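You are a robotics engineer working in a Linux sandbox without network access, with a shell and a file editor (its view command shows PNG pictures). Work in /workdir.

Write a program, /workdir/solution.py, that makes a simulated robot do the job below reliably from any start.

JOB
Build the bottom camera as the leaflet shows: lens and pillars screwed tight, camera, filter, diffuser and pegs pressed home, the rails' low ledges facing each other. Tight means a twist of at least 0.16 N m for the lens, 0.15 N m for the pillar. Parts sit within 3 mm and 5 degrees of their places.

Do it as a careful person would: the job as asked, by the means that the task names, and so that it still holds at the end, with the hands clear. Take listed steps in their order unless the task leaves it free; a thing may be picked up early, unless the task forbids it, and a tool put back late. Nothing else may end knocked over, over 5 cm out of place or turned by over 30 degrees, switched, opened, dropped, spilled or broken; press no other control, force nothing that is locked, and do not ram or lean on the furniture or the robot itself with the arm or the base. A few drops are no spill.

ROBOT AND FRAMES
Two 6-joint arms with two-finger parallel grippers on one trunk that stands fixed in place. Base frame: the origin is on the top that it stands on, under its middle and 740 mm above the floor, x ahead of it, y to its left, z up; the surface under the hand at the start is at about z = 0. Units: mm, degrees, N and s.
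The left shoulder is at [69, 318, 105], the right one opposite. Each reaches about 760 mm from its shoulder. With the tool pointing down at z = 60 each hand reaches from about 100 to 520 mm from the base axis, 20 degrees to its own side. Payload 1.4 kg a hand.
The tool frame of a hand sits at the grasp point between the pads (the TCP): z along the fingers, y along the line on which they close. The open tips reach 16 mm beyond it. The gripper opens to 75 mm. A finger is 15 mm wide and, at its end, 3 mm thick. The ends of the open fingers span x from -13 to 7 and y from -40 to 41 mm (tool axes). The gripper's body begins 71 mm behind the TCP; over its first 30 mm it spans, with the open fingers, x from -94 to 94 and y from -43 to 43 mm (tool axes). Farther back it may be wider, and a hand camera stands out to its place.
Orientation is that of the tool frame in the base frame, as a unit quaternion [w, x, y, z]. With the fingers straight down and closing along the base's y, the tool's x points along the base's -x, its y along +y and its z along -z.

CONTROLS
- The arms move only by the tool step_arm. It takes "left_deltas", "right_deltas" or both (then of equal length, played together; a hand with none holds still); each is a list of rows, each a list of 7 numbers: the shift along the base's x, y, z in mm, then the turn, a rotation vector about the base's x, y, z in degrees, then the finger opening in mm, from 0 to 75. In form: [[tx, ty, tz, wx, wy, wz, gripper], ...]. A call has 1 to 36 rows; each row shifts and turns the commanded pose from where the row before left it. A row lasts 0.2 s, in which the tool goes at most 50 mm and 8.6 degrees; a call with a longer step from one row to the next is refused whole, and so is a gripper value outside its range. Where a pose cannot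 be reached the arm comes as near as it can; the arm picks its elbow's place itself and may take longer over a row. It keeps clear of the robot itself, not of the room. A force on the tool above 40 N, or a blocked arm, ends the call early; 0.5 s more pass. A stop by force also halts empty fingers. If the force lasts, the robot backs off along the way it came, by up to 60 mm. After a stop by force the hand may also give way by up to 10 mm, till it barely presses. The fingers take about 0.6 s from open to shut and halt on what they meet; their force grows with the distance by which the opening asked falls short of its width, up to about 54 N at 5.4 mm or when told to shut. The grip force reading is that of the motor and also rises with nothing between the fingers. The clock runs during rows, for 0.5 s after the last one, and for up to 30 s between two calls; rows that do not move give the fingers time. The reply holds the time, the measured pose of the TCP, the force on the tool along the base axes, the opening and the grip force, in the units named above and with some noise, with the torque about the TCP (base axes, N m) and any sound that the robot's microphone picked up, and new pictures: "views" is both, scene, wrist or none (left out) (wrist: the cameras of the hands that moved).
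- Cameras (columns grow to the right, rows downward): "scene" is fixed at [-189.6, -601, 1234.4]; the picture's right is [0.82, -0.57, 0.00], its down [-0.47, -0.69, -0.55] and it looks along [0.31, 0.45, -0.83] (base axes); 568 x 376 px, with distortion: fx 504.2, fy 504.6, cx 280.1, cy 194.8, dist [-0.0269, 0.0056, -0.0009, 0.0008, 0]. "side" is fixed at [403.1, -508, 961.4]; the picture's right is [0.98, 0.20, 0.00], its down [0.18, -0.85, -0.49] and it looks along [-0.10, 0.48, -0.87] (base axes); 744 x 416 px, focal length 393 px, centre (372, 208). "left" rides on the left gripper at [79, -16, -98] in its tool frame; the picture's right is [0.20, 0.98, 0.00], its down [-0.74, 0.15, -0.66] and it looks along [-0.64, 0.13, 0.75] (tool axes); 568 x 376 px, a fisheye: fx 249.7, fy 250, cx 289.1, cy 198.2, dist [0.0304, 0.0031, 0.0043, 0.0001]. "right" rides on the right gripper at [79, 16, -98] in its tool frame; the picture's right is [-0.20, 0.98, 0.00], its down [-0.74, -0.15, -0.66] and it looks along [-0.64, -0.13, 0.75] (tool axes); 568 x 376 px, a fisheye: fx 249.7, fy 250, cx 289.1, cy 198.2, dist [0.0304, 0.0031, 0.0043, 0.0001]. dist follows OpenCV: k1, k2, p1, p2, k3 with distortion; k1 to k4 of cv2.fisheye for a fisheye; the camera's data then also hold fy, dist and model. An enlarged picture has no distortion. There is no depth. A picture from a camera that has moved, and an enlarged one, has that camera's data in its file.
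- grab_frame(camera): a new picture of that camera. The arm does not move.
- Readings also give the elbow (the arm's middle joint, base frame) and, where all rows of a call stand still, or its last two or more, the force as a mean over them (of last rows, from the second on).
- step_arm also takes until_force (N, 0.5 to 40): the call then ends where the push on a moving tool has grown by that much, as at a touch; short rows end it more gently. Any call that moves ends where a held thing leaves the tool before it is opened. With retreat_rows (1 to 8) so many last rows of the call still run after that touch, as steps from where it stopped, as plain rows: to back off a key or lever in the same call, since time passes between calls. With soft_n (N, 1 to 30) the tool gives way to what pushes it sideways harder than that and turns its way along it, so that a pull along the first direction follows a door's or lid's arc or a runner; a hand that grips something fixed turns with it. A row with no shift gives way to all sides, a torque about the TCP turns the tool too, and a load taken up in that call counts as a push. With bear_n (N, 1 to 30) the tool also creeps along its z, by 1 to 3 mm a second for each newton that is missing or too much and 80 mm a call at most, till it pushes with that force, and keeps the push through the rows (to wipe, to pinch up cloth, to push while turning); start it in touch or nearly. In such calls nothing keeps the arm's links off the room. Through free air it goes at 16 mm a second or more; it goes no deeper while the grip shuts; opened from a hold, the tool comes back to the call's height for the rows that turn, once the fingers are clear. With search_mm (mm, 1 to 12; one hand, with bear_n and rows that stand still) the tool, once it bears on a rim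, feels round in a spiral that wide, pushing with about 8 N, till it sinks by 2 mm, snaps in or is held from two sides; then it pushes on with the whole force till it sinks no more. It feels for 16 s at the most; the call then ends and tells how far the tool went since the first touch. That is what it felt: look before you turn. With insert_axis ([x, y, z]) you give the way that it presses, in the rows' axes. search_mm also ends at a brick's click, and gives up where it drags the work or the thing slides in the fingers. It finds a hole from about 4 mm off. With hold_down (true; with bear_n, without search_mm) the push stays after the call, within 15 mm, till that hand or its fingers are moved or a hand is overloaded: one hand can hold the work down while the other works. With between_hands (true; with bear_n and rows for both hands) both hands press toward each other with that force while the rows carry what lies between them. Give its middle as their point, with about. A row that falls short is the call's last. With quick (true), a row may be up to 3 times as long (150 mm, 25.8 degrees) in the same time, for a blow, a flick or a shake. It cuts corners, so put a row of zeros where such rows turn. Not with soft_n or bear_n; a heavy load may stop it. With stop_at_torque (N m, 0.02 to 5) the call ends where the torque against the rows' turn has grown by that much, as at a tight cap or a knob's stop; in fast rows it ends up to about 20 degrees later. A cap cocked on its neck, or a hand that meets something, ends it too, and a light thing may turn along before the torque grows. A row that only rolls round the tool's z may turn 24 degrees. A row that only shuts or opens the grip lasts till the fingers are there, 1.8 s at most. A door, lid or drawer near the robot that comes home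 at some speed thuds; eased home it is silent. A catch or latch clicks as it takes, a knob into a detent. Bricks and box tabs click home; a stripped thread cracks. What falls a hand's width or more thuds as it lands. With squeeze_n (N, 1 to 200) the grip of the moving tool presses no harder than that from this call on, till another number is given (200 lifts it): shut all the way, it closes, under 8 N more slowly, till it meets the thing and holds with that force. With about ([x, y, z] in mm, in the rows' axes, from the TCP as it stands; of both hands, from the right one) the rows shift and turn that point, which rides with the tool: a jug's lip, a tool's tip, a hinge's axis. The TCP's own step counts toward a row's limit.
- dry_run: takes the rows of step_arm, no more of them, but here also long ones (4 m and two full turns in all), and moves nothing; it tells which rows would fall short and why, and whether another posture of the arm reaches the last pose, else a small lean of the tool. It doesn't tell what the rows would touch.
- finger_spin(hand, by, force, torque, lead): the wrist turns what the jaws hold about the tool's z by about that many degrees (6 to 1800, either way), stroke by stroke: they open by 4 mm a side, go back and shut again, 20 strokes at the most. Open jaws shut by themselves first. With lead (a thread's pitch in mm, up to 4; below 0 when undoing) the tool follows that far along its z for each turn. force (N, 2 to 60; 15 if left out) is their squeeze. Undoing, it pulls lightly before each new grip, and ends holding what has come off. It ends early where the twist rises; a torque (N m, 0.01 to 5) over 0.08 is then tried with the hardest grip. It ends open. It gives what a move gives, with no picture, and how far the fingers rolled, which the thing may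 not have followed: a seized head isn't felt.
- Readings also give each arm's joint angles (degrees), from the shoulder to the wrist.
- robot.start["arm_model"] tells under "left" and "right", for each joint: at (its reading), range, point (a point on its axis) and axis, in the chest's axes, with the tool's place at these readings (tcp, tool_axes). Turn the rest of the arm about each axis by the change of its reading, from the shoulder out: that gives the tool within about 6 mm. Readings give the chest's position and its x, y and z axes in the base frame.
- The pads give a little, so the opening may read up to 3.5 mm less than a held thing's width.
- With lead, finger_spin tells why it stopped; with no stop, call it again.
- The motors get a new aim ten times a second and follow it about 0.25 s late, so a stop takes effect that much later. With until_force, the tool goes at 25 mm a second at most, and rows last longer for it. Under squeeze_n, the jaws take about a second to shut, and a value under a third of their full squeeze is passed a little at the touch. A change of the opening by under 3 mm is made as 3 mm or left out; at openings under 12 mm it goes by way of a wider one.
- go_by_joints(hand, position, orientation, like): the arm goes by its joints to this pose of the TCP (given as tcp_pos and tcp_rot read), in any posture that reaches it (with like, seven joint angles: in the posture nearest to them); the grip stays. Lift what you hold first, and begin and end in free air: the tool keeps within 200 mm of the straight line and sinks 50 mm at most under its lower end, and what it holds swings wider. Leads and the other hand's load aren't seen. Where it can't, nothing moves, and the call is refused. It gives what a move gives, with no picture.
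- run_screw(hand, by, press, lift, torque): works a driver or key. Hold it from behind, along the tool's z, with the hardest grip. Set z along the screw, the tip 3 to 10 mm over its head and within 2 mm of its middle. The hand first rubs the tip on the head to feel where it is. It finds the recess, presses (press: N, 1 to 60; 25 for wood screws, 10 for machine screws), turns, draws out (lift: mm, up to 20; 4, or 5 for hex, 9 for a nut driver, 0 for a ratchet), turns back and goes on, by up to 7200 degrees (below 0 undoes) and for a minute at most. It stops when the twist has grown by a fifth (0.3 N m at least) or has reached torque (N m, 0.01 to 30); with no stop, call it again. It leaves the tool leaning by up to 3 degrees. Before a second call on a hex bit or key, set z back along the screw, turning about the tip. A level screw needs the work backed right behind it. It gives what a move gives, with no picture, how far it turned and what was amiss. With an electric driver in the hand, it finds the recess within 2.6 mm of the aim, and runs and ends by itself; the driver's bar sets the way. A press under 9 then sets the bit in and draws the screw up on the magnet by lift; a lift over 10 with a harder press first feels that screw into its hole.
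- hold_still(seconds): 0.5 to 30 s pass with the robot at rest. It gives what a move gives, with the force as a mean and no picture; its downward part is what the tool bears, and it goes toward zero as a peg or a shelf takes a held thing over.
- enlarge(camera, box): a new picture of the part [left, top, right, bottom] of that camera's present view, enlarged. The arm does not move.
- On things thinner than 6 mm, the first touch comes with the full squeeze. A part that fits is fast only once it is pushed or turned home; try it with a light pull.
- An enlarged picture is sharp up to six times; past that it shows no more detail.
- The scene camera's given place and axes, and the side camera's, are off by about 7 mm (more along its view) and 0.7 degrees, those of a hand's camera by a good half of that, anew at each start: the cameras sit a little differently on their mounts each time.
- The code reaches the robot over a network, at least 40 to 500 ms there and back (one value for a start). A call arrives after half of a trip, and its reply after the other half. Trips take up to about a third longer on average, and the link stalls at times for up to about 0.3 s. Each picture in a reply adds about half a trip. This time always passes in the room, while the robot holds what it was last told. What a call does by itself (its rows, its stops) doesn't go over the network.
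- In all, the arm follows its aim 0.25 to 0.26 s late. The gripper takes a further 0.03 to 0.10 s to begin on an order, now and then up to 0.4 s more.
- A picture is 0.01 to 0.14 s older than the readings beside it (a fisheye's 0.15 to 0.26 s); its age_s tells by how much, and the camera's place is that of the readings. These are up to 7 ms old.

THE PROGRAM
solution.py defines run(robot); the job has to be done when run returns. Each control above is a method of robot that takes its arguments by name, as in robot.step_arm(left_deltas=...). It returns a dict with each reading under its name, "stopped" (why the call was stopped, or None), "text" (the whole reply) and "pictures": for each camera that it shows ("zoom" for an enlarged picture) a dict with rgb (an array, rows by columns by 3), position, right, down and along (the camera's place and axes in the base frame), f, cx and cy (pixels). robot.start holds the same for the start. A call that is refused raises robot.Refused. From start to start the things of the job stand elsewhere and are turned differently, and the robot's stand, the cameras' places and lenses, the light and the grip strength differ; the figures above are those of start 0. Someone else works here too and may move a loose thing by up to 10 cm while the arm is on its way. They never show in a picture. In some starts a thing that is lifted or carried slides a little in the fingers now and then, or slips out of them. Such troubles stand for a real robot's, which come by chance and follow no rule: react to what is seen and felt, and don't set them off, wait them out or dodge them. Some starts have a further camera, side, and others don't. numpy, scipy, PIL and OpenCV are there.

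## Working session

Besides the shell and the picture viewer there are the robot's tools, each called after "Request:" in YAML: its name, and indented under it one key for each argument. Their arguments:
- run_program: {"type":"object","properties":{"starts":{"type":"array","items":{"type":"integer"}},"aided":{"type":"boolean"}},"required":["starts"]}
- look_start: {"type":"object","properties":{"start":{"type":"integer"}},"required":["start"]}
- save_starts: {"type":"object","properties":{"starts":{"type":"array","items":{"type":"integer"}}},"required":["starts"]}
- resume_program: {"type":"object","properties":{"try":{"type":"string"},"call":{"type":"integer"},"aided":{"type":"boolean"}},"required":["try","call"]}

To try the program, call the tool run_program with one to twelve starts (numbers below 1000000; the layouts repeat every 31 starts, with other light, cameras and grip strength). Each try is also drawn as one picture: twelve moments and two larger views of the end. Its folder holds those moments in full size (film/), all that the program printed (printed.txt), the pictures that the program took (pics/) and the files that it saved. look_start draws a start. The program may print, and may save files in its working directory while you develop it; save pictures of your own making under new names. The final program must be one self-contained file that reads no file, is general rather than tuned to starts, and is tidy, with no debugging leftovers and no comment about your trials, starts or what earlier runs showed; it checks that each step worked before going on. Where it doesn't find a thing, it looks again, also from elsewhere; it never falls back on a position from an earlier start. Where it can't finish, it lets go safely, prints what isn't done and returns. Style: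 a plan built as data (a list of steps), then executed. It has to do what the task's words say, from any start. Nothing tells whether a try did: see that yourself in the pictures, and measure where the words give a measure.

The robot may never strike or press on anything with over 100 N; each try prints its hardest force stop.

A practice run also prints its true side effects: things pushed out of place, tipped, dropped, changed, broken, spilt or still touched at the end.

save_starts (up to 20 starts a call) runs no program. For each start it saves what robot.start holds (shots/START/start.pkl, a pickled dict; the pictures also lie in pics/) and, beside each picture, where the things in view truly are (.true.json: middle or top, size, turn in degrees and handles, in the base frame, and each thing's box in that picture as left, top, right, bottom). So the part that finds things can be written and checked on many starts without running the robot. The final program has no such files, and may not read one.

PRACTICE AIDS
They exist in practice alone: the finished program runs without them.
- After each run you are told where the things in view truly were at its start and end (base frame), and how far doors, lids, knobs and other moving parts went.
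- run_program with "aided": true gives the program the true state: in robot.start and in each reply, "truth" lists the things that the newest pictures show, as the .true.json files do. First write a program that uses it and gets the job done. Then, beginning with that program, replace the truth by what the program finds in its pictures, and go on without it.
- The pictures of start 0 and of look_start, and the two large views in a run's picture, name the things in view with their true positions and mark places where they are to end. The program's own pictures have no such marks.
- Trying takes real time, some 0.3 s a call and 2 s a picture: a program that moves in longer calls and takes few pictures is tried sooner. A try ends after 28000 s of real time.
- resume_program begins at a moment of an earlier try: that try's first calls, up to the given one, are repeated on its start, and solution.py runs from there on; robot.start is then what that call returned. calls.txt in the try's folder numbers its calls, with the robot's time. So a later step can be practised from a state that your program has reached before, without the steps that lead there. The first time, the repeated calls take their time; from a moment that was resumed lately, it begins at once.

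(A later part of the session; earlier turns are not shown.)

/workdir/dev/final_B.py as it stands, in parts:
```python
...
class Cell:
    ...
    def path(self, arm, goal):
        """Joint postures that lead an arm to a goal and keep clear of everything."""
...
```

```bash
cd /workdir; ls runs/043_start100; ls runs/043_start100/pics | wc -l; ls runs/043_start100/pics | tail -5; sed -n '1200,1215p' runs/043_start100/calls.txt; cat dev/src/8_hand*; cat dev/src/4_arm*
```

```text
calls.txt
film
film.png
pics
printed.txt
solution.py
2548
986_zoom.png
988_zoom.json
988_zoom.png
991_zoom.json
991_zoom.png
1200 2369.7 s enlarge
1201 2373.3 s step_arm
1202 2375.3 s step_arm
1203 2375.4 s enlarge
1204 2377.7 s step_arm
1205 2380.5 s step_arm
1206 2380.6 s enlarge
1207 2384.2 s step_arm
1208 2386.2 s step_arm
1209 2386.2 s enlarge
1210 2388.8 s step_arm
1211 2388.8 s enlarge
1212 2391.2 s step_arm
1213 2393.8 s step_arm
1214 2393.8 s enlarge
1215 2397.4 s step_arm
# ---------------------------------------------------------------- handling

def see(cell, arm, part, support=None):
    """Looks at a part, which has to show, and at its seat on a support, which may be hidden."""
    if arm.held and arm.is_empty():
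        raise Trouble(f"the {arm.held.kind.name} has slipped out of the hand")
    if not part.parent and lean(part.pose) > 45:
        part.loosen(resting(0.8, 0.8))
    if not (cell.look(arm, part, support) or cell.look(arm, part, support)):
        raise Trouble(f"the {part.kind.name} is not where it was")
    if arm.held is part:
        slid = norm(twist(pose(-8 * EZ) @ part.value @ arm.grasp.tool @ pose(8 * EZ)))
        if slid > 9:
            arm.grasp = replace(arm.grasp, tool=inv(part.value), cost=slid / 8)
            raise Trouble(f"the {part.kind.name} has slid in the fingers")


def home_in(cell, arm, target, point, watched, tolerance, rise=8, tries=8):
    """Comes down and looks until a point of the tool is at the pose that target() gives."""
    for attempt in range(tries + 1):
        miss = norm(difference(arm.pose @ pose(point), target() @ pose(point)) * (1, 1, 0.5, 0.3, 0.3, 0.2))
        cell.robot.p('      miss', difference(arm.pose @ pose(point), target() @ pose(point)), 'sag', arm.sag)
        if miss < tolerance * (1 + 0.08 * attempt):
            return
        if attempt < tries:
            arm.come_down(target(), point, rise)
            see(cell, arm, *watched)
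    if miss > tolerance + 4:
        raise Trouble("the hand doesn't get to where it is sent")


def approach(cell, arm, part, grasp, turn):
    """Brings the open hand round a part."""
    arm.grasp, tool = grasp, turn @ grasp.tool
    cell.make_room(arm)
    arm.set_grip(grasp.opening + lean(turn))
    cell.travel(arm, arm.linkage.within(arm.solve(clear_of(part.pose @ tool))))
    see(cell, arm, part)
    home_in(cell, arm, lambda: clear_of(part.pose @ tool, 0.7), 8 * EZ, [part], 3, rise=4, tries=3)
    home_in(cell, arm, lambda: raised(part.pose @ tool, 0.5), 8 * EZ, [part], 1.5, rise=6, tries=4)


def shut(arm, part, grasp, squeeze=Arm.FULL_SQUEEZE):
    if not -5 < arm.set_grip(0, squeeze) - grasp.width < 5:
        raise Trouble(f"the {part.kind.name} is not between the fingers")


def pick(cell, arm, part, grasp):
    turn = easiest_turn(cell, arm, part, grasp, part.pose, part.kind.skews if grasp.lay is None else STRAIGHT)
    approach(cell, arm, part, grasp, turn)
    shut(arm, part, grasp)
    offset = twist(inv(arm.pose) @ part.pose @ turn @ grasp.tool) * (1, 0, 1, 0, 1, 0)
    part.reset(motion(offset) @ inv(grasp.tool), (1, 0.5, 1, 0.7, 1, 1), arm)
    arm.held = part
    arm.glide(raised(arm.pose, LIFT))
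    see(cell, arm, part)


def draw_back(arm):
    """Opens the hand and takes it off what it held, as far as it reaches."""
    arm.set_grip(arm.grasp.opening)
    arm.sag[:] = 0
    way = arm.solve(np.array([clear_of(arm.pose, share) for share in np.linspace(0, 1, 6)]))
    arm.follow([arm.angles, *way[arm.linkage.slack(way) > -1]], 12)


def set_down(cell, arm, T):
    """Rests the held part on the table."""
    part = arm.held
    T = T @ easiest_turn(cell, arm, part, arm.grasp, T)

    def target(height):
        return raised(T, height) @ inv(part.value)

    cell.make_room(arm)
    cell.travel(arm, arm.solve(target(LIFT)))
    see(cell, arm, part)
    home_in(cell, arm, lambda: target(6), part.value[:3, 3], [part], 2, tries=3)
    arm.glide(target(-1), 4, push=part.kind.weight + 2)
    T[:2, 3] = part.pose[:2, 3]
    arm.held = None
    part.reset(T, resting(1.5, 2))
    draw_back(arm)


def put_aside(cell, arm, rests):
    """Rests the held part on the table where that is easiest."""
    part, obstacles = arm.held, cell.obstacles(arm, alone=True)
    places = stopovers(cell, part, rests, obstacles, 500)
    if not places:
        raise Trouble(f"there is no room for the {part.kind.name}")
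    set_down(cell, arm, min(places, key=lambda T: hold_costs(arm, part.kind.turns, [arm.grasp], T, obstacles).min()))


def nudge(cell, part):
    """Pushes a part along the table, out of a place where no grasp can take it."""
    ways = [] if part.parent or part.outline()[:, 2].min() > 3 else list(pushes(cell, part))
    if not ways:
        raise Trouble(f"the {part.kind.name} is out of reach")
    _, arm, grasp, shift = min(ways, key=lambda way: way[0])
    cell.robot.p('NUDGE', part.kind.name, part.middle, arm.side, shift, len(ways), arm.solve(part.pose @ grasp.tool))
    approach(cell, arm, part, grasp, pose())
    arm.glide(pose(shift + 7 * unit(shift)) @ part.pose @ grasp.tool, 5)
    part.reset(pose(shift) @ part.pose, resting(6, 6))
    draw_back(arm)


def free_up(cell, part):
    """Moves a part that lies too cramped for its usual grasps, or rolled over, till they can take it."""
    for _ in range(4):
        if part.parent in cell.arms:
            arm, grasp = part.parent, part.parent.grasp
        else:
            _, arm, grasp = min(best_hold(cell, part, part.kind.grasps, part.kind.skews),
                                best_hold(cell, part, part.kind.spares), key=lambda hold: hold[0])
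        if not grasp:
            nudge(cell, part)
        elif grasp.lay is None:
            return
        else:
            cell.robot.p('SPARE', part.kind.name, arm.side, grasp.width, round(grasp.cost, 1))
            if arm.held is not part:
                pick(cell, arm, part, grasp)
            put_aside(cell, arm, [grasp.lay])
            if not part.kind.is_usual(part.pose):
                part.lose()
        locate(cell, part)


def fetch(cell, part, goal, leeway):
    """Gets a part into a hand that can mount it at goal, and returns that arm."""
    free_up(cell, part)
    legs = route(cell, part, goal, leeway)
    cell.robot.p('ROUTE', part.kind.name, [(a.side, (part.kind.grasps + [g]).index(g), twist(T).round()) for a, g, T in legs], round(route.cost, 1))
    for arm, grasp, T in legs:
        if arm.held is not part:
            pick(cell, arm, part, grasp)
        if T is goal:
            return arm
        set_down(cell, arm, T)
        see(cell, arm, part)


# ---------------------------------------------------------------- arms

class Linkage:
    """Closed-form kinematics of one arm as its motors read it.

    Its six angles are: heading, upper arm's elevation, elbow, wrist pitch, wrist side tilt, roll."""

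    # Points of the hand, in the tool frame, that the robot keeps off the arms' feet and the upper link.
    HAND = np.array([(x, side * y, z) for side in (-1, 1) for x, y, z in (
        (-85, 48, -59), (-44, 48, -59), (-4, 48, -59), (-5, 36, 10), (-40, 30, -35), (81, 19, -119), (67, 19, -144))])
    FOOT_MARGINS = np.tile((25, 25, 25, 16, 22, 39, 39), 2)

    def __init__(self, model, chest):
        joints = [i for i, axis in enumerate(model["axis"]) if any(axis)]
        points = np.array(model["point"])[joints] + chest
        axes = unit(np.array(model["axis"])[joints])
        tool = from_axes(np.add(model["tcp"], chest), *model["tool_axes"])
        reach = np.linalg.lstsq(np.c_[axes[4], -axes[5]], points[5] - points[4], rcond=None)[0][0]
        wrist = points[4] + reach * axes[4]
        self.foot, self.wrist = points[0] * (1, 1, 0), apply(inv(tool), wrist)
        self.shoulder = np.array([norm((points[1] - points[0])[:2]), points[1, 2]])
        self.lengths = norm(np.diff([*points[1:4], wrist], axis=0), axis=1)
        jogged = pose(points) @ pose(turn=axes) @ pose(-points) @ tool
        signs = np.sign(np.diag(self.angles(jogged) - self.angles(tool)))
        travel = np.array(model["range"])[joints].T - np.array(model["at"])[joints]
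        self.low, self.high = np.sort(self.angles(tool) + signs * travel, axis=0)

    def angles(self, T):
        """Inverse kinematics; NaN beyond the arm's length."""
        upper, fore, last = self.lengths
        R = T[..., :3, :3]
        x, y, z = np.moveaxis(T[..., :3, 3] + R @ self.wrist - self.foot, -1, 0)
        heading = np.arctan2(y, x)
        cos, sin = np.cos(heading)[..., None], np.sin(heading)[..., None]
        out, across = cos * R[..., 0, :] + sin * R[..., 1, :], cos * R[..., 1, :] - sin * R[..., 0, :]
        pitch = np.arctan2(out[..., 2], -R[..., 2, 2])
        ahead = np.hypot(x, y) - last * np.sin(pitch) - self.shoulder[0]
        above = z + last * np.cos(pitch) - self.shoulder[1]
        span, slope = np.hypot(ahead, above), np.arctan2(above, ahead)
        with np.errstate(invalid="ignore"):
            a = slope + np.arccos((upper ** 2 + span ** 2 - fore ** 2) / (2 * upper * span))
            b = slope - np.arccos((fore ** 2 + span ** 2 - upper ** 2) / (2 * fore * span))
        side, roll = np.arcsin(across[..., 2].clip(-1, 1)), np.arctan2(across[..., 0], across[..., 1])
        return np.degrees(np.stack([heading, a, b - a, pitch - b, side, roll], -1))

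    def joints(self, angles):
        """Places of shoulder, elbow, wrist pitch joint, wrist, and of the motor ahead of the wrist."""
        heading, lengths = np.radians(angles[..., :1]), np.r_[self.lengths, 60]
        slopes = np.radians(np.cumsum(angles[..., 1:4], -1)[..., [0, 1, 2, 2]] - (0, 0, 90, 0))
        ahead, above = (start + np.cumsum(np.insert(lengths * f(slopes), 0, 0, -1), -1)
                        for start, f in zip(self.shoulder, (np.cos, np.sin)))
        return self.foot + np.stack([ahead * np.cos(heading), ahead * np.sin(heading), above], -1)

    def tool(self, angles):
        """Forward kinematics."""
        T = turned(EZ, angles[..., 0]) @ turned(EY, -angles[..., 1:4].sum(-1)) \
            @ turned(EX, angles[..., 4]) @ turned(EY, 180) @ turned(EZ, angles[..., 5])
        T[..., :3, 3] = self.joints(angles)[..., 3, :] - T[..., :3, :3] @ self.wrist
        return T

    def within(self, angles):
        return angles.clip(self.low + 1.5, self.high - 1.5)

    def own_gap(self, angles):
        """How far the hand stays from the arm itself and from the other's foot, and the wrist from over the foot."""
        hand, joints = apply(self.tool(angles), self.HAND), self.joints(angles)
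        from_shoulder, upper = hand - joints[:, :1], unit(joints[:, 1:2] - joints[:, :1])
        along = (from_shoulder * upper).sum(-1, keepdims=True).clip(0, self.lengths[0])
        to_upper = norm(from_shoulder - along * upper, axis=-1) - 68
        to_feet = [norm((np.abs(hand - foot) - (31, 100, 51)).clip(0), axis=-1) - self.FOOT_MARGINS
                   for foot in (self.foot, self.foot * (1, -1, 1))]
        ahead = ((joints[:, 3] - self.foot) * turned(EZ, angles[:, 0])[:, :3, 0]).sum(1)
        return np.minimum(np.min([to_upper, *to_feet], (0, 2)), (ahead - 80) / 3)

    def slack(self, angles):
        """Degrees left to the nearest joint limit or a stretched elbow, or the own gap if that is less."""
        room = np.minimum(np.minimum(angles - self.low, self.high - angles).min(-1), -angles[..., 2] - 20)
        room = np.array(np.nan_to_num(room, nan=-99))
        possible = room > -10
        if possible.any():
            room[possible] = np.minimum(room[possible], self.own_gap(angles[possible]))
        return room


class Arm:
    """One arm with its hand and camera. Poses are true ones; angles are those of the motors."""

    DEAD_BAND = np.array([0.4, 0.8, 0.8, 0.7, 0.6, 0.6])     # what friction holds a joint back by
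    STIFFNESS = np.array([80, 80, 80, 10, 10, 10])           # N m a radian
    LOCAL_ERROR = np.array([0.8, 0.8, 0.8, 0.25, 0.25, 0.25])
    FULL_SQUEEZE = 200

    def __init__(self, cell, side):
        robot, state = cell.robot, cell.state
        self.cell, self.robot, self.side = cell, robot, side
        self.linkage = Linkage(robot.start["arm_model"][side], robot.start["chest position"])
        self.reply, self.held, self.grasp, self.grip = robot.start, None, None, 75.0
        self.shunned = np.zeros((0, 6))     # postures in which something went wrong
        self.aim = self.read_pose()
        self.angles = self.linkage.angles(self.aim)
        self.lead, self.sag = np.zeros((2, 6))
        self.lens = View(robot.start["pictures"][side])
        self.read_camera = inv(self.aim) @ self.lens.read_pose
        self.mount = Unknown(state, pose(self.linkage.foot), (12, 9, 6, 1, 1, 1.5))
        self.offsets = Unknown(state, np.zeros(6), (0.1, 1.5, 1.5, 4, 3, 3))
        self.local = Unknown(state, np.eye(4), self.LOCAL_ERROR)
        self.camera_place = Unknown(state, self.read_camera, (8, 5, 8, 0.5, 0.5, 0.5), self)

    # The model

    def reading(self, name):
        return np.array(self.reply[f"{self.side}_{name}"])

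    def read_pose(self):
        w, x, y, z = self.reading("tcp_rot")
        return pose(self.reading("tcp_pos"), Rotation.from_quat([x, y, z, w]).as_rotvec(degrees=True))

    def placing(self):
        return self.mount.value @ pose(-self.linkage.foot)

    def tool(self, angles):
        return self.placing() @ self.linkage.tool(angles + self.offsets.value) @ self.local.value

    def solve(self, T):
        return self.linkage.angles(inv(self.placing()) @ T @ inv(self.local.value)) - self.offsets.value

    @property
    def pose(self):
        return self.tool(self.angles)

    def jacobian(self):
        J, T = self.mount.jacobian(), self.pose
        jogs = inv(T) @ self.tool(self.angles + 0.01 * np.eye(6))
        J[:, self.offsets.index] = adjoint(T) @ np.array([twist(jog) for jog in jogs]).T / 0.01
        J[:, self.local.index] = adjoint(T)
        return J

    def moved_to(self, read_pose):
        """Takes a new reading; what the model misses locally fades with the way gone."""
        angles = self.linkage.angles(read_pose)
        way = norm(angles - self.angles)
        keep = np.exp(-way / 40 - 0.06 * min(way, 1))
        self.local.value = motion(keep * twist(self.local.value))
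        self.local.loosen(self.LOCAL_ERROR * np.sqrt(1 - keep ** 2), keep)
        self.angles = angles

    def limbs(self, angles):
        """Centres and radii of balls along the links."""
        joints = self.linkage.joints(angles + self.offsets.value)
        along = np.r_[0.6:2:0.2, 2, 2.5, 3.5, 4]
        blend = np.array([np.interp(along, range(5), row) for row in np.eye(5)]).T
        return apply(self.placing(), blend @ joints), np.where(along < 3, 42.0, 35.0)

    def gaps(self, angles, obstacles, opening, load=None):
        """Least gaps of the fingers (with the balls of a load), and of the rest of the arm."""
        T, fingers = self.tool(angles), Fingers(opening).balls()
        camera = apply(self.camera_place.value, np.array([(-8, 0, -11), (8, 0, -11)]))
        body = np.vstack([Fingers.BODY, np.c_[camera, (18, 18)]])
        near = obstacles.gaps(apply(T, fingers[:, :3]), fingers[:, 3], floor=-1)
        if load is not None:
            near = np.minimum(near, obstacles.gaps(apply(T, load[:, :3]), load[:, 3]))
        places = apply(T, body[:, :3])
        far = obstacles.gaps(places, body[:, 3], floor=np.where(obstacles.bench.is_bare(places), 0, 14))
        return near, np.minimum(far, obstacles.gaps(*self.limbs(angles)))

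    # Motion

    def call(self, control, **arguments):
        self.reply = getattr(self.robot, control)(**arguments)
        for sound in re.findall("snap|pop", " ".join(re.findall("(?m)^heard.*", self.reply["text"]))):
            self.cell.loose = max(0, self.cell.loose + (1 if sound == "pop" else -1))
        self.moved_to(self.read_pose())
        return self.reply

    def send(self, aims, **options):
        """Plays one row for each aim; if the call is cut short, tells why."""
        for first in range(0, len(aims), 36):
            rows = []
            for aim in aims[first:first + 36]:
                rows.append([*map(float, difference(aim, self.aim)), float(self.grip)])
                self.aim = aim
            reply = self.call("step_arm", **{f"{self.side}_deltas": rows}, **options)
            fault = re.search(r"leant on something|short by (?!0\.0 mm)[^)]*", reply["text"])
            if reply["stopped"] or fault:
                self.aim = self.read_pose()
                return reply["stopped"] or fault[0]
            if "out of reach" in reply["text"]:     # only the turn fell short; the robot keeps the place
                self.aim = from_axes(self.aim[:3, 3], *self.read_pose()[:3, :3].T)
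        return None

    def give(self, angles, force):
        """How far the joints give under a downward force on what the hand holds."""
        point = apply(self.held.value, self.held.shape.bounds()[0]) if self.held else 14 * EZ
        heights = apply(self.tool(angles + 0.01 * np.eye(7, 6)), point[None])[:, 0, 2]
        return -force * (heights[:6] - heights[6]) / 0.01 * np.degrees(1) ** 2 / 1000 / self.STIFFNESS

    def follow(self, way, speed=30, rest=2, push=0, gently=False):
        """Takes the joints through postures, by at most speed mm a row, pushing down with a force.

        The aim leads each joint by what friction, the load and the push take of it; gently, the
        lead of a joint that turns round changes by and by."""
        aims, start = [], self.linkage.angles(self.aim)
        push -= self.held.kind.weight if self.held else 0
        for before, posture in zip([self.angles, *way], way):
            step = posture - before
            self.lead = np.where(np.abs(step) > 0.12, np.sign(step) * self.DEAD_BAND, self.lead)
            if gently:
                self.lead = np.clip(step / 0.25, -1, 1) * self.DEAD_BAND
            end = self.linkage.within(posture + self.lead + self.sag + self.give(posture, push))
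            fine = self.linkage.tool(np.linspace(start, end, 9))
            steps = np.array([difference(b, a) for a, b in zip(fine, fine[1:])])
            rows = 8 * max(norm(steps[:, :3], axis=1).max() / speed, norm(steps[:, 3:], axis=1).max() / 8)
            rows = int(max(rows, np.abs(end - start).max() / 10)) + 1
            aims += list(self.linkage.tool(np.linspace(start, end, rows + 1)[1:]))
            start = end
        if reason := self.send(aims + aims[-1:] * rest):
            raise Trouble("the arm was stopped: " + reason)

    def glide(self, T, speed=12, **options):
        """Moves the tool along a straight line."""
        d = difference(T, self.pose)
        count = int(max(norm(d[:3]) / 12, norm(d[3:]) / 6)) + 1
        way = self.solve(nudged(self.pose, np.outer(np.arange(1, count + 1) / count, d)))
        if self.linkage.slack(way).min() < -2:
            raise Trouble("a straight move is out of reach")
        self.follow(way, speed, **options)

    def come_down(self, target, point, rise):
        """Comes down on a pose, and learns by how much the joints miss it.

        Friction makes small moves jump, so all joints first back off, rocking round a point."""
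        goal, pivot = self.solve(target), pose(point)
        rocks = np.c_[np.tile(rise * EZ, (8, 1)), list(itertools.product((-3, 3), repeat=3))]
        backs = self.solve(nudged(target @ pivot, rocks) @ inv(pivot))
        rising = np.nan_to_num(self.solve(raised(target, rise)) - goal)
        play = np.nan_to_num(np.abs(backs - goal) / self.DEAD_BAND).min(1)
        against = ((backs - goal) * rising * (np.abs(rising) > 0.1) < 0).sum(1)
        out = backs[np.argmax(play - against + self.linkage.slack(backs).clip(None, 2))]
        if min(self.linkage.slack(goal), self.linkage.slack(out)) < -1:
            raise Trouble("the place is out of reach")
        self.follow([out, out, (out + goal) / 2, goal], 6)
        self.sag += (goal - self.angles) * (0.5 if self.sag.any() else 0.8)
        if np.abs(self.sag).max() > 2:
            self.renew_aim()

    def renew_aim(self):
        """Sets the robot's aim to where the hand is; for free air, when the aim is in doubt."""
        aim = self.linkage.tool(self.linkage.within(self.angles))
        self.lead, self.sag = np.zeros((2, 6))
        x, y, z, w = map(float, Rotation.from_matrix(aim[:3, :3]).as_quat())
        with suppress(self.robot.Refused):
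            self.call("go_by_joints", hand=self.side, position=aim[:3, 3].tolist(), orientation=[w, x, y, z])
            self.aim = aim

    def set_grip(self, opening, squeeze=FULL_SQUEEZE):
        self.grip = min(opening, 75)
        self.send([self.aim] * 3, squeeze_n=squeeze)
        return float(self.reading("grip_width"))

    def is_empty(self):
        return self.reading("grip_width") < max(self.grasp.width - 6, 2)

    def picture(self, points=None):
        """The camera's whole view, or an enlarged part of it round the given points."""
        if points is None:
            view = View(self.robot.grab_frame(camera=self.side)["pictures"][self.side])
        else:
            uv = self.lens.pixels(apply(inv(self.camera_place.pose), points))
            half = np.clip(np.ptp(uv, axis=0).max() / 2 + 12, 60, 180)
            middle = np.clip((uv.min(0) + uv.max(0)) / 2, half, self.lens.size - half)
            box = [*map(float, middle - half), *map(float, middle + half)]
            view = View(self.robot.enlarge(camera=self.side, box=box)["pictures"]["zoom"])
        self.moved_to(view.read_pose @ inv(self.read_camera))
        return view
```

```bash
cd /workdir; cat dev/src/6_world* dev/src/75_find*; diff dev/src_batchA/90_mount* dev/src/90_mount*
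```

```text
# ---------------------------------------------------------------- the cell

MIRROR = {"left": np.ones(6), "right": np.array([-1, 1, 1, 1, -1, -1])}


class Bench:
    """The table, with a map of where its bare top has been seen, and the leaflet on it.

    Its frame lies at the middle of the back edge, with x pointing into the wall behind it."""

    HALF = np.array([405, 650])
    GRID = np.moveaxis(np.mgrid[-600:1100:5, -1100:1100:5, 0:1], 0, -1)[:, :, 0].astype(float)

    def __init__(self):
        self.pose, self.bare = pose(750 * EX), np.zeros(self.GRID.shape[:2], bool)
        self.leaflet = None

    def is_on(self, points, T=None):
        return (np.abs(apply(inv(self.pose if T is None else T), points)[..., :2] + self.HALF * (1, 0))
                < self.HALF + 25).all(-1)

    def is_bare(self, points):
        cells = np.round((np.nan_to_num(points[..., :2]) - self.GRID[0, 0, :2]) / 5).astype(int)
        return self.bare[tuple(np.moveaxis(cells.clip(0, np.subtract(self.bare.shape, 1)), -1, 0))]

    def note(self, scan):
        near = norm(self.GRID - scan.camera[:3, 3], axis=-1) < 750
        self.bare |= (scan.sample(scan.mask(BARE), self.GRID) > 0.7) & near & self.is_on(self.GRID)

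    def best_pose(self, low, high, score):
        """The flat pose with the highest score, from ranges of x, y and turn in the bench's frame."""
        tried = RANDOM.uniform(low, high, (10000, 3))
        for width in (20, 8, 3, 0):
            poses = self.pose @ pose(tried * (1, 1, 0), tried * EZ)
            best = np.argsort(-score(poses))[:10]
            tried = (tried[best] + width * RANDOM.normal(size=(100, 1, 3)) * (1, 1, 0.15)).reshape(-1, 3)
        return poses[best[0]]

    def find_top(self, scan):
        """Places the table round all that a picture of the whole scene shows of its colour."""
        top = 2 * scan.mask(BARE) - scan.open
        seen = RANDOM.choice(self.GRID[scan.sample(top, self.GRID) > 0.5], 100)
        corners = np.array(CORNERS + CORNERS[:1]) * self.HALF
        rim = np.vstack([np.linspace(a, b, 20)[1:-1] for a, b in zip(corners, corners[1:])])
        inside, outside = (np.c_[rim * (1 + step / self.HALF) - self.HALF * (1, 0), 0 * rim[:, 0]]
                           for step in (-20, 20))
        self.pose = self.best_pose((-550, -700, -70), (150, 700, 70), lambda poses: 3 * self.is_on(seen, poses).mean(1)
                                   + (scan.sample(top, apply(poses, inside)).clip(0)
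                                      * scan.sample(-top, apply(poses, outside)).clip(0)).mean(1))

    def find_leaflet(self):
        """Places the leaflet's lower edge by the gap that it leaves in the map."""
        front = [(0, y, 0) for y in range(-200, 201, 16)]
        rim = np.array(front + [(x, y, 0) for x in range(8, 100, 10) for y in (-211, 211)])
        outward = np.array([-EX] * len(front) + [-EY, EY] * 10)
        self.leaflet = self.best_pose((-290, -400, -20), (-110, 400, 20), lambda poses: sum(
            np.sign(step) * self.is_bare(apply(poses, rim + step * outward)).sum(1) for step in (-15, -5, 5, 15)))

    def things(self):
        """The wall and the leaflet; until that is seen, every place where it may stand."""
        foot, half = (self.pose @ pose(-250 * EX), 400) if self.leaflet is None else (self.leaflet, 216)
        return [(self.pose, Shape().solid((0, -2000, -2000), (2000, 2000, 2000))),
                (foot @ turned(EY, 28.5), Shape().solid((-8, -half, -80), (150, half, 315)))]


class Cell:
    """What is known of the arms and of the things round them, and how it is kept up to date."""

    def __init__(self, robot):
        self.robot, self.state, self.bench = robot, State(), Bench()
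        self.arms = [Arm(self, side) for side in ("left", "right")]
        self.parts = []
        self.wary = True        # whether things may lie about that are not known
        self.loose = 0          # press fits that are still to snap, or were heard to pop

    def add(self, kind, T, sigma, parent=None):
        self.parts.append(Part(self.state, kind, T, sigma, parent))
        return self.parts[-1]

    def the(self, kind):
        return next(part for part in self.parts if part.kind is kind)

    def things(self, without=()):
        """Poses and shapes of all that is in the way, but for the parts named."""
        return self.bench.things() + self.props(without)

    def props(self, without):
        """Poses and shapes of the things that something can rest on."""
        column = Shape().solid((-60, -60, 40), (60, 60, 150), True).solid((-45, -45, 0), (45, 45, 40), True)
        column.solid((-40, -100, 0), (40, 100, 20))
        mast = Shape().solid((-55, -55, 0), (55, 55, 130), True).solid((-200, -40, 130), (35, 40, 900))
        return [(pose(), mast)] + [(arm.mount.value, column) for arm in self.arms] + [
            (part.pose, part.shape) for part in self.parts
            if part not in without and not isinstance(part.parent, Arm)]

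    def obstacles(self, arm, without=(), alone=False):
        """Everything that an arm must keep clear of; alone, as if the other arm made room."""
        posed = self.things(without)
        if self.wary:
            posed.append((pose(), Shape().solid((-2000, -2000, -2000), (2000, 2000, 80))))
        for other in self.arms:
            if other is not arm and not alone:
                hand = apply(other.pose, np.array([(0, 0, -20), (-44, 0, -75), (65, 0, -105), (-44, 0, -150)]))
                for centre in np.vstack([other.limbs(other.angles)[0], hand]):
                    posed.append((pose(centre), Shape().solid((-55,) * 3, (55,) * 3, True)))
        return Obstacles(posed, self.bench)

    def hidden(self, arm, points, without=(), margin=-0.3):
        """Which points, in the camera's frame, the fingers or the known parts hide, but for those named."""
        camera, eye = arm.camera_place.pose, arm.camera_place.value
        hidden = Fingers(float(arm.reading("grip_width"))).hides(eye[:3, 3], apply(eye, points), margin + 1)
        rays = unit(points)
        for part in self.parts:
            T, (middle, size) = inv(part.pose) @ camera, part.shape.bounds()
            behind = ~hidden & (norm(np.cross(rays, apply(inv(T), middle)), axis=1) < size + margin)
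            if part not in without and behind.any():
                hidden[behind] = part.shape.hides(T[:3, 3], apply(T, points[behind]), margin)
        return hidden

    def try_out(self, arm, view, kind, T, sigma, without=()):
        """Fits a thing that may lie at about T, learning nothing; gives quality, pose and fit."""
        with self.state.undone():
            part = Part(self.state, kind, T, sigma)
            fit = self.observe(arm, view, part, lambda points: self.hidden(arm, points, without), 0)
            return fit.quality * min(1, fit.share + 0.4) if fit else 0, part.pose, fit

    def observe(self, arm, view, part, hidden=None, least_quality=0.38, play=()):
        """Fits a part in a picture and, if that is convincing, learns from it.

        Where the fit is doubtful, it tries whether the part has moved by about play."""
        expected, J, covariance = self.state.relative(arm.camera_place, part)
        centre = part.shape.bounds()[0]
        ray = inv(expected)[:3, 3] - centre
        noise = np.diag([0.12, 0.12, 0.12, 0.3, 0.3, 0.3]) ** 2
        noise[:3, :3] += np.outer(ray, ray) * 0.003 ** 2
        noise = adjoint(pose(centre)) @ noise @ adjoint(pose(centre)).T
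        hidden = hidden or (lambda points: self.hidden(arm, points, [part]))
        fit = view.fit(part.shape, expected, covariance + noise, hidden)
        for sigma in play:
            if fit and (fit.quality < 0.55 or fit.surprise > 15):
                moved = J[:, part.index] @ part.spread(sigma) @ J[:, part.index].T
                other = view.fit(part.shape, expected, covariance + noise + moved, hidden)
                if other and other.quality > 0.45 and other.merit > fit.merit + 0.1 - 0.005 * fit.surprise:
                    part.loosen(sigma)
                    fit = other
        if fit is None or fit.quality < least_quality or fit.surprise > 40:
            return None
        self.state.update(J, fit.information, fit.pull, noise)
        return fit

    def observe_rest(self, arm, view, without):
        """Fits the few parts that show largest in a picture."""
        to_camera = inv(arm.camera_place.pose)
        rest = [part for part in self.parts
                if part not in (arm.held, *without) and view.shows(apply(to_camera, part.middle))]
        rest.sort(key=lambda part: norm(apply(to_camera, part.middle)) / part.shape.bounds()[1])
        for part in rest[:4]:
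            self.observe(arm, view, part, least_quality=0.6)

    def look(self, arm, part, support=None):
        """Takes a close picture of a part, and of its seat on a support; tells how well the part fits."""
        outline = part.outline()
        view = arm.picture(np.vstack([outline, outline - 20 * EZ]) if support else outline)
        fit = self.observe(arm, view, part, play=part.play())
        if support:
            self.observe(arm, view, support, least_quality=0.45)
        self.observe_rest(arm, view, (part, support))
        return fit.quality if fit else 0

    def calibrate_hand(self, arm):
        """Finds how the camera sits on the hand from the outline of its fingers."""
        for opening in (75, 40):
            shape = Fingers(arm.set_grip(opening))
            fingers = Part(self.state, Kind("fingers", shape), np.eye(4), np.zeros(6), arm)
            view = arm.picture(apply(arm.pose, np.array([(0, -55, -10), (0, 55, -10)])))
            self.observe(arm, view, fingers, lambda points: np.zeros(len(points), bool))

    # Paths

    def load(self, arm):
        """Balls, in the tool frame, that fill what the hand holds."""
        if arm.held:
            balls = arm.held.shape.balls()
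            return np.c_[apply(arm.held.value, balls[:, :3]), balls[:, 3]]

    def vantage(self, arm, target, distance, anew=False):
        """A posture from which the arm's camera sees a point well; anew, from another side."""
        count = 1500
        camera = turned(EZ, RANDOM.uniform(-180, 180, count)) @ turned(EX, RANDOM.uniform(125, 180, count)) \
            @ turned(EZ, RANDOM.uniform(-180, 180, count))
        camera = pose(target) @ camera @ pose(np.outer(RANDOM.uniform(0.85, 1.3, count), -distance * EZ)) \
            @ turned(EX, -20)
        postures = arm.solve(camera @ inv(arm.camera_place.value))
        good = (arm.linkage.slack(postures) > 5) & (np.abs(postures[:, 4]) < 60)
        postures, sights = postures[good], unit(camera[good, :3, 3] - target)
        if not len(postures):
            return None
        gaps = np.minimum(*arm.gaps(postures, self.obstacles(arm), 75, self.load(arm)))
        cost = norm(postures - arm.angles, axis=1) + 1e6 * (gaps < 25)
        if anew:
            cost += 600 * (sights @ unit(arm.camera_place.pose[:3, 3] - target) - 0.7).clip(0)
        return postures[cost.argmin()] if cost.min() < 1e6 else None

    def path(self, arm, goal):
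        """Joint postures that lead an arm to a goal and keep clear of everything."""
        obstacles, start = self.obstacles(arm), arm.angles.copy()
        opening, load = float(arm.reading("grip_width")), self.load(arm)
        ends = np.array([start, goal])
        end_gaps = np.minimum(*arm.gaps(ends, obstacles, opening, load))
        end_places, slack = arm.tool(ends)[:, :3, 3], min(0, arm.linkage.slack(ends).min() - 1)

        def free(a, b):
            way = np.linspace(a, b, int(np.abs(b - a) @ (1, 1, 0.8, 0.6, 0.6, 0.3) / 2.5) + 2)
            places = arm.tool(way)[:, :3, 3]
            from_ends = norm(places[:, None] - end_places, axis=2)
            needed = np.minimum(25, (end_gaps - 2 + 0.2 * from_ends).min(1))
            return arm.linkage.slack(way).min() > slack \
                and (np.minimum(*arm.gaps(way, obstacles, opening, load)) > needed).all()

        return connect(start, goal, free, arm.linkage)[1:]

    def travel(self, arm, goal):
        """Takes an arm to a joint posture."""
        if arm.linkage.slack(goal[None])[0] < -2:
            raise Trouble("a place is out of reach")
        for tolerance in (2, 3, 5):
            arm.sag[:] = 0
            arm.follow(np.repeat(self.path(arm, goal), 2, axis=0), 35, rest=1)
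            if np.abs(arm.angles - goal).max() < tolerance:
                return
            self.robot.p('RENEW', arm.angles - goal)
            arm.renew_aim()
        raise Trouble("the arm doesn't get to where it is sent")

    def is_free(self, arm, posture):
        return np.min(arm.gaps(posture[None], self.obstacles(arm, alone=True), 75)) > 25

    def park(self, arm):
        postures = [MIRROR[arm.side] * (heading, 110, -100, 30, 0, 0) for heading in range(60, 141, 20)]
        posture = next((each for each in postures if self.is_free(arm, each)), postures[-1])
        if np.abs(arm.angles - posture).max() > 5:
            self.travel(arm, posture)
        arm.grasp = arm.held and arm.grasp

    def make_room(self, arm):
        self.park(self.arms[1 - self.arms.index(arm)])

    def visit(self, point, anew=False, distance=230):
        """Takes an arm to a good view of a point, if it can the nearer empty one, and returns it."""
        for arm in sorted(self.arms, key=lambda arm: (bool(arm.held), norm(arm.linkage.foot - point))):
            self.make_room(arm)
            for farther in (1, 1.3, 1.6):
                posture = self.vantage(arm, point, farther * distance, anew)
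                if posture is not None:
                    self.travel(arm, posture)
                    return arm
        raise Trouble("a place is out of sight")


def connect(start, goal, free, linkage):
    """A short chain of postures from start to goal with free links; grows a tree from each end."""
    if free(start, goal):
        return [start, goal]
    trees = [[[start]], [[goal]]]
    for attempt in range(1500):
        grown, other = trees[attempt % 2], trees[1 - attempt % 2]
        root = grown[RANDOM.integers(len(grown))]
        if attempt % 3:
            posture = root[-1] + RANDOM.uniform(0.3, 2) * RANDOM.normal((0, 8, 3, 0, 0, 0), (8, 8, 10, 14, 10, 14))
        else:
            posture = start + RANDOM.random(6) * (goal - start)
            posture[1:4] = RANDOM.normal(*(((100, -100, 45), 20), ((130, -85, 15), 7))[attempt // 6 % 2])
            root = min(grown, key=lambda chain: norm(chain[-1] - posture))
        if linkage.slack(posture) < 3 or abs(posture[4]) > 70 or not free(root[-1], posture):
            continue
        grown.append(root + [posture])
        for chain in sorted(other, key=lambda chain: norm(chain[-1] - posture))[:2]:
            if free(posture, chain[-1]):
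                way = (grown[-1] + chain[::-1])[::-1 if attempt % 2 else 1]
                short = [way[0]]
                while len(way) > 1:
                    way = way[next(i for i in range(len(way) - 1, 0, -1) if i == 1 or free(way[0], way[i])):]
< truncated lines 283-340 >
...d which of these are near and over the table."""
        depth = (self.camera[2, 3] - height) / np.maximum(-self.rays @ self.camera[2, :3], 0.05)
        points = apply(self.camera, self.rays * depth[:, None])
        near = depth < 680 if self.arm else norm(points - 250 * EX, axis=1) < 400
        return points, near & self.cell.bench.is_on(points)

    def mask(self, colour, where=None):
        mask = np.float32(cv2.inRange(self.tints, *map(np.float32, colour)) > 0)
        return cv2.GaussianBlur(mask, (0, 0), 1.2) * (self.open if where is None else where)

    def sample(self, maps, points):
        uv = self.view.pixels(apply(inv(self.camera), points)).clip(-9, 9999)
        return cv2.remap(maps, uv.astype(np.float32), None, cv2.INTER_LINEAR)

    def patches(self, kind, rest):
        """Poses at rest in which a kind's colour fills its shape, with bare table round it."""
        middle, inside, around = kind.probes(rest)
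        size, extent = kind.shape.bounds()[1], np.ptp(apply(rest, kind.shape.scatter()), axis=0)
        maps = np.dstack([self.mask(kind.colour), self.mask(BARE), self.open])
        points, good = self.level(middle[2] + inside[:, 2].mean())
        good &= maps[::4, ::4, 0].ravel() > 0.4

        def poses(places):
            return pose(places * (1, 1, 0) + middle * EZ, places * EZ)

        def scores(places):
            within, beside = (self.sample(maps, apply(poses(places), each)).mean(1) for each in (inside, around))
            within, beside = (each / each[:, 2:].clip(0.7) for each in (within, beside))
            return within[:, 0] * beside[:, 1] - beside[:, 0] / 2

        if not good.any():
            return []
        yaws = RANDOM.uniform(-180, 180, 1200)
        offsets = apply(turned(EZ, yaws), RANDOM.choice(inside, (1200, 1)))[:, 0]
        places = np.c_[(RANDOM.choice(points[good], 1200) - offsets)[:, :2], yaws]
        for width in (1, 0.6, 0.3, 0.15, 0):
            values, peaks = scores(places), []
            while len(peaks) < 5 and values.max() > 0.16 - 0.1 * width:
                peaks.append((values.max(), places[values.argmax()]))
                apart = apply(inv(poses(peaks[-1][1])), places)
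                values[(np.abs(apart) < 0.8 * extent + 8)[:, :2].all(1)] = 0
            if not peaks:
                return []
            places = np.array([place for _, place in peaks])
            jitter = RANDOM.normal(size=(90, 1, 3)) * width * (3 + size / 20, 3 + size / 20, 3 + 300 / size)
            places = np.vstack([places, *(places + jitter)])
        return [(value, poses(place) @ pose(-middle) @ rest) for value, place in peaks if value > 0.4 * peaks[0][0]]

    def find(self, kind):
        """Sightings of a kind that lies on the table as it is laid out."""
        sightings = []
        for value, T in self.patches(kind, kind.rests[0]):
            quality, T, _ = max((self.cell.try_out(self.arm, self.view, kind, each, loosely(kind))
                                 for each in kind.lookalikes(T)), key=lambda tried: tried[0])
            if quality > 0.3:
                sightings.append(Sighting(kind, T, loosely(kind), quality * np.sqrt(value)))
        return sightings


def seek(cell, scans, part, rest):
    """Sightings of a lost part that lies about as at rest, on anything, from its colour in several scans."""
    kind = part.kind
    props, walls = Obstacles(cell.props([part]), cell.bench), Obstacles(cell.bench.things(), cell.bench)
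    middle, inside, around = kind.probes(rest)
    balls, size = kind.shape.balls(), kind.shape.bounds()[1]
    balls = balls[np.linspace(0, len(balls) - 1, 40).astype(int)]
    maps = [(scan, np.dstack([scan.traces, np.maximum(scan.open, scan.traces)])) for scan in scans]

    def poses(places):
        return pose(places[..., :3], places[..., 3:] * (1, 1, 0)) @ turned(EZ, places[..., 5]) @ pose(-middle) @ rest

    def scores(places):
        T = poses(places) @ inv(rest) @ pose(middle)
        within, beside = (sum(scan.sample(both, apply(T, each)).mean(1) for scan, both in maps)
                          for each in (inside, around[:32]))
        body = apply(poses(places), balls[:, :3]), balls[:, 3]
        unsupported = np.maximum(np.abs(props.gaps(*body)), -walls.gaps(*body))
        return (within[:, 0] - beside[:, 0] / 2) / (within[:, 1] + 0.4) \
            - (unsupported - 2).clip(0) / 40 - norm(places[:, 3:5], axis=1) / 300

    above = inside[:, 2].mean()
    seeds = [points[near & (scan.traces[::4, ::4].ravel() > 0.4)] - above * EZ for scan in scans
             for points, near in (scan.level(middle[2] + above + level) for level in LEVELS)]
    if not any(map(len, seeds)):
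        return []
    places = np.c_[RANDOM.choice(np.vstack(seeds), 4000), np.zeros((4000, 2)), RANDOM.uniform(-180, 180, 4000)]
    for width in (1.5, 1, 1, 0.6, 0.4, 0.2, 0):
        values, peaks = scores(places), []
        for _ in range(2 + int(4 * width)):
            peaks.append((values.max(), places[values.argmax()]))
            values[norm(places[:, :3] - peaks[-1][1][:3], axis=1) < size / 2] = -9
        places = np.array([place for _, place in peaks])
        jitter = RANDOM.normal(size=(150, 1, 6)) * width * (4 + size / 20, 4 + size / 20, 3, 5, 5, 3 + 300 / size)
        places = np.vstack([places, *(places + jitter * (RANDOM.random((150, 1, 6)) < 0.6))])
    sightings = []
    for value, place in peaks:
        is_flat = abs(place[2] - middle[2]) < 4.5 and norm(place[3:5]) < 9
        if is_flat:
            place[2:5] = middle[2], 0, 0
        if value > 0.3:
            sigma = resting(4 + size / 16, 7) if is_flat else (5, 5, 4, 6, 6, 7)
            sightings.append(Sighting(kind, poses(place), sigma, value))
    return sightings


def overviews(cell, side, sought=None):
    """Scans of the whole bench from high above it, with the wrists tipped to one side."""
    for arm in cell.arms:
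        for heading in range(120, -31, -30):
            posture = MIRROR[arm.side] * (heading, 105, -82, 0, -42 * side, -90 * side)
            if cell.is_free(arm, posture):
                with suppress(Trouble):
                    cell.make_room(arm)
                    cell.travel(arm, posture)
                    yield Scan(cell, arm, sought)


def depth_in_others(cell, kind, T, sought):
    """How deep a thing at T would lie within the known things."""
    balls = kind.shape.balls()
    return -Obstacles(cell.things([sought]), cell.bench).gaps(apply(T, balls[:, :3])[None], balls[:, 3], floor=-99)[0]


def likeliest(cell, sightings, sought=None):
    """One sighting for each place, the best supported first, but none inside a known thing."""
    def near(one):
        return [other for other in sightings if other.kind is one.kind and norm(other.middle - one.middle) < 20]

    sightings = sorted(sightings, key=lambda one: -one.merit - 0.1 * sum(other.merit for other in near(one)))
    while sightings:
        best = sightings[0]
        same = near(best)
        sightings = [other for other in sightings if other not in same]
        if depth_in_others(cell, best.kind, best.pose, sought) < 16:
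            yield best


def evidence_against(view, kind, fit, flip, hidden):
    """How much a picture speaks for a fit and against the same flipped."""
    if np.allclose(flip, pose()):
        return 0
    evidence = fit.evidence(view.fit(kind.shape, fit.pose @ flip, np.eye(6), hidden) or fit, kind.detail)
    if kind.knurl:
        evidence += 8 * (view.stripes(fit.pose, *kind.knurl) - view.stripes(fit.pose @ flip, *kind.knurl))
    return evidence


def confirm(cell, sighting, part=None):
    """Looks at a sighting from close by; if it is real, the part (or a new one) is put there."""
    kind, ways = sighting.kind, sighting.kind.lookalikes(sighting.pose, fallen=part is not None)
    best, doubts = 0, 8.0 * ~kind.is_usual(ways)
    for attempt in range(4):
        arm = cell.visit(sighting.middle, anew=attempt > 0)
        view = arm.picture(apply(sighting.pose, kind.shape.corners() * 1.2))
        cell.observe_rest(arm, view, [part])
        qualities, poses, fits = zip(*(cell.try_out(arm, view, kind, T, sighting.sigma, [part]) for T in ways))
        way = int(np.argmax(qualities))
        if qualities[way] > max(0.45, best - 0.1):
            flips = inv(ways[way]) @ ways
            ways = poses[way] @ flips
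            doubts += [evidence_against(view, kind, fits[way], flip, lambda points: cell.hidden(arm, points, [part]))
                       for flip in flips]
            doubts += 50 * (qualities[way] - 0.2 - np.array(qualities)).clip(0)
        best = max(best, *qualities)
        cell.robot.p('   CONFIRM', kind.name, sighting.middle, round(sighting.merit, 2), np.array(qualities), doubts)
        if best < 0.35 + 0.07 * attempt or best > 0.45 and depth_in_others(cell, kind, ways[0], part) > 8:
            return None
        if best > 0.6 - 0.02 * attempt and (doubts < doubts.min() + 9).sum() == 1:
            break
    part = part or cell.add(kind, pose(), np.zeros(6))
    part.reset(ways[doubts.argmin()], sighting.sigma)
    cell.observe(arm, view, part)
    return part


def find_base(cell):
    """Seeks the base from above, then from close by; gives it with the arm that sees it."""
    for side in (1, -1, 1):
        sightings = []
        for scan in overviews(cell, side):
            sightings += scan.find(BASE)
            if any(sighting.merit > 0.6 for sighting in sightings):
                break
        for sighting in itertools.islice(likeliest(cell, sightings), 4):
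            arm = cell.visit(sighting.middle, distance=280)
            for closer in itertools.islice(likeliest(cell, Scan(cell, arm).find(BASE)), 2):
                base = cell.add(BASE, closer.pose, resting(15, 7))
                if cell.observe(arm, arm.picture(base.outline()), base, least_quality=0.55):
                    return arm, base
                cell.parts.remove(base)
    raise Trouble("the base can't be found")


def calibrate_on_base(cell):
    """Finds the base and, by looking at it from several sides, the errors of both arms."""
    first, base = find_base(cell)
    for arm in sorted(cell.arms, key=lambda each: each is not first):
        cell.make_room(arm)
        for distance in (300, 280, 230, 230, 230):
            posture = cell.vantage(arm, base.middle, distance, anew=True)
            if posture is not None:
                cell.travel(arm, posture)
                cell.look(arm, base)


def survey(cell, stock):
    """Finds the base, the leaflet and as many things of each kind as stock tells."""
    cell.bench.find_top(Scan(cell))
    for arm in cell.arms:
        arm.renew_aim()
        cell.calibrate_hand(arm)
        arm.follow([np.array([arm.angles[0], 105, -82, 0, 0, 0])])
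    calibrate_on_base(cell)
    missing = dict(stock)
    for side in (1, -1, 1):
        sightings = []
        for scan in overviews(cell, side):
            cell.bench.note(scan)
            sightings += [sighting for kind in missing for sighting in scan.find(kind)]
        cell.bench.find_leaflet()
        for kind in missing:
            for sighting in itertools.islice(likeliest(cell, [s for s in sightings if s.kind is kind]), 8):
                part = confirm(cell, sighting)
                for place in PEG_PLACES if part and kind is FULL_HOLDER else ():
                    part.kind = HOLDER
                    cell.add(PEG, pose(place), (1, 1, 1.5, 0.3, 0.3, 0), part)
                missing[kind] -= part is not None
                if not missing[kind]:
                    break
        missing = {kind: count for kind, count in missing.items() if count}
        if not missing:
            cell.wary = False
            return
    raise Trouble("not found: " + ", ".join(kind.name for kind in missing))


def locate(cell, part):
    """Makes sure of where a part is, and seeks it if it is gone."""
    def is_found(more_scans=()):
        scans.extend(more_scans)
        sightings = [sighting for rest in (*kind.rests, *kind.falls) for sighting in seek(cell, scans, part, rest)]
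        return any(confirm(cell, sighting, part) for sighting in sorted(sightings, key=lambda one: -one.merit)[:5])

    def is_as_known():
        return part.parent or kind is BASE or confirm(cell, Sighting(kind, part.pose, resting(2, 2), 1), part)

    cell.wary, kind, scans, seen = True, part.kind, [], 0
    for anew, distance in ((False, 230), (True, 260), (True, 300)):
        with suppress(Trouble):
            if seen < 2:
                arm = cell.visit(part.middle, anew, distance)
                seen += cell.look(arm, part) > 0.5
                scans.append(Scan(cell, arm, part))
    found = seen == 2 and is_as_known() or is_found() or any(is_found(overviews(cell, side, part)) for side in (1, -1))
    cell.wary = False
    if not found:
        raise Trouble(f"the {kind.name} can't be found")


131,133c131,136
<     """The unbroken runs of clockwise turns through which a hand can keep a grasp, with their worth."""
<     angles = arm.solve(part.pose @ STROKE_TURNS @ grasp.tool)
<     slack = arm.linkage.slack(angles)
---
>     """The unbroken runs of clockwise turns through which a hand can keep a grasp.
> 
>     Each comes with its worth, and with the turn at which the hand best comes down on the part."""
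>     tools = part.pose @ STROKE_TURNS @ grasp.tool
>     angles = arm.solve(tools)
>     slack, slack_above = arm.linkage.slack(angles), arm.linkage.slack(arm.solve(clear_of(tools)))
138c141,143
<                 yield worth * (len(run) - 1) * (1 if grasp.mounts else 0.6) * 0.8 ** grasp.cost, run
---
>                 entry = run[np.argmax(slack_above[run].clip(None, 4) - np.abs(run - run.mean()) / 10)]
>                 ease = (1 if grasp.mounts else 0.6) * (1 if grasp is arm.grasp or slack_above[entry] > -1 else 0.3)
>                 yield worth * (len(run) - 1) * ease * 0.8 ** grasp.cost, run, entry
150c155
<     choices = [(worth * (1 + 0.15 * (hand is arm) + 0.1 * (grasp is arm.grasp)), hand, grasp, arc)
---
>     choices = [(worth * (1 + 0.15 * (hand is arm) + 0.1 * (grasp is arm.grasp)), hand, grasp, arc, entry)
152c157
<                for worth, arc in arcs(cell, hand, part, grasp)]
---
>                for worth, arc, entry in arcs(cell, hand, part, grasp)]
155c160
<     _, hand, grasp, arc = max(choices, key=lambda choice: choice[0])
---
>     _, hand, grasp, arc, entry = max(choices, key=lambda choice: choice[0])
162c167
<         arm, at = hand, middle
---
>         arm, at = hand, entry
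280c285,286
< ATTEMPTS = 12
---
> ATTEMPTS = 16
> PEG_LEAN = [turned(EY, 1)]      # pushed home in the fingers, a peg tips back by this much
290c296
<     *(Step(PEG, PLATE, pose((64 * a, 28 * b, -2)), 8, 4.5, press) for a, b in CORNERS),
---
>     *(Step(PEG, PLATE, pose((64 * a, 28 * b, -2)), 8, 4.5, press, leeway=PEG_LEAN) for a, b in CORNERS),
```

```bash
cd /workdir; cat > mont2.py <<'E'
import sys,glob,os,re,cv2,numpy as np
d,a,b,n,cols,w=sys.argv[1],*map(int,sys.argv[2:7])
out=sys.argv[7] if len(sys.argv)>7 else 'pics/m.png'
fs=sorted(((int(os.path.basename(f).split('_')[0]),f) for f in glob.glob(d+'/pics/*.png')))
fs=[x for x in fs if a<=x[0]<=b]
idx=sorted(set(np.linspace(0,len(fs)-1,min(n,len(fs))).round().astype(int)))
T=[]
for i in idx:
    k,f=fs[i]; im=cv2.resize(cv2.imread(f),(w,w),interpolation=cv2.INTER_AREA); cv2.putText(im,str(k),(3,16),0,0.55,(0,0,255),2); T.append(im)
while len(T)%cols: T.append(np.zeros_like(T[0]))
cv2.imwrite(out,np.vstack([np.hstack(T[i:i+cols]) for i in range(0,len(T),cols)])); print(len(fs))
E
python mont2.py runs/043_start100 1150 1600 48 8 240 pics/m1.png; python mont2.py runs/043_start27 1250 1555 48 8 240 pics/m2.png; python mont2.py runs/043_start102 1250 1750 48 8 240 pics/m3.png
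```

```text
171
123
173
```

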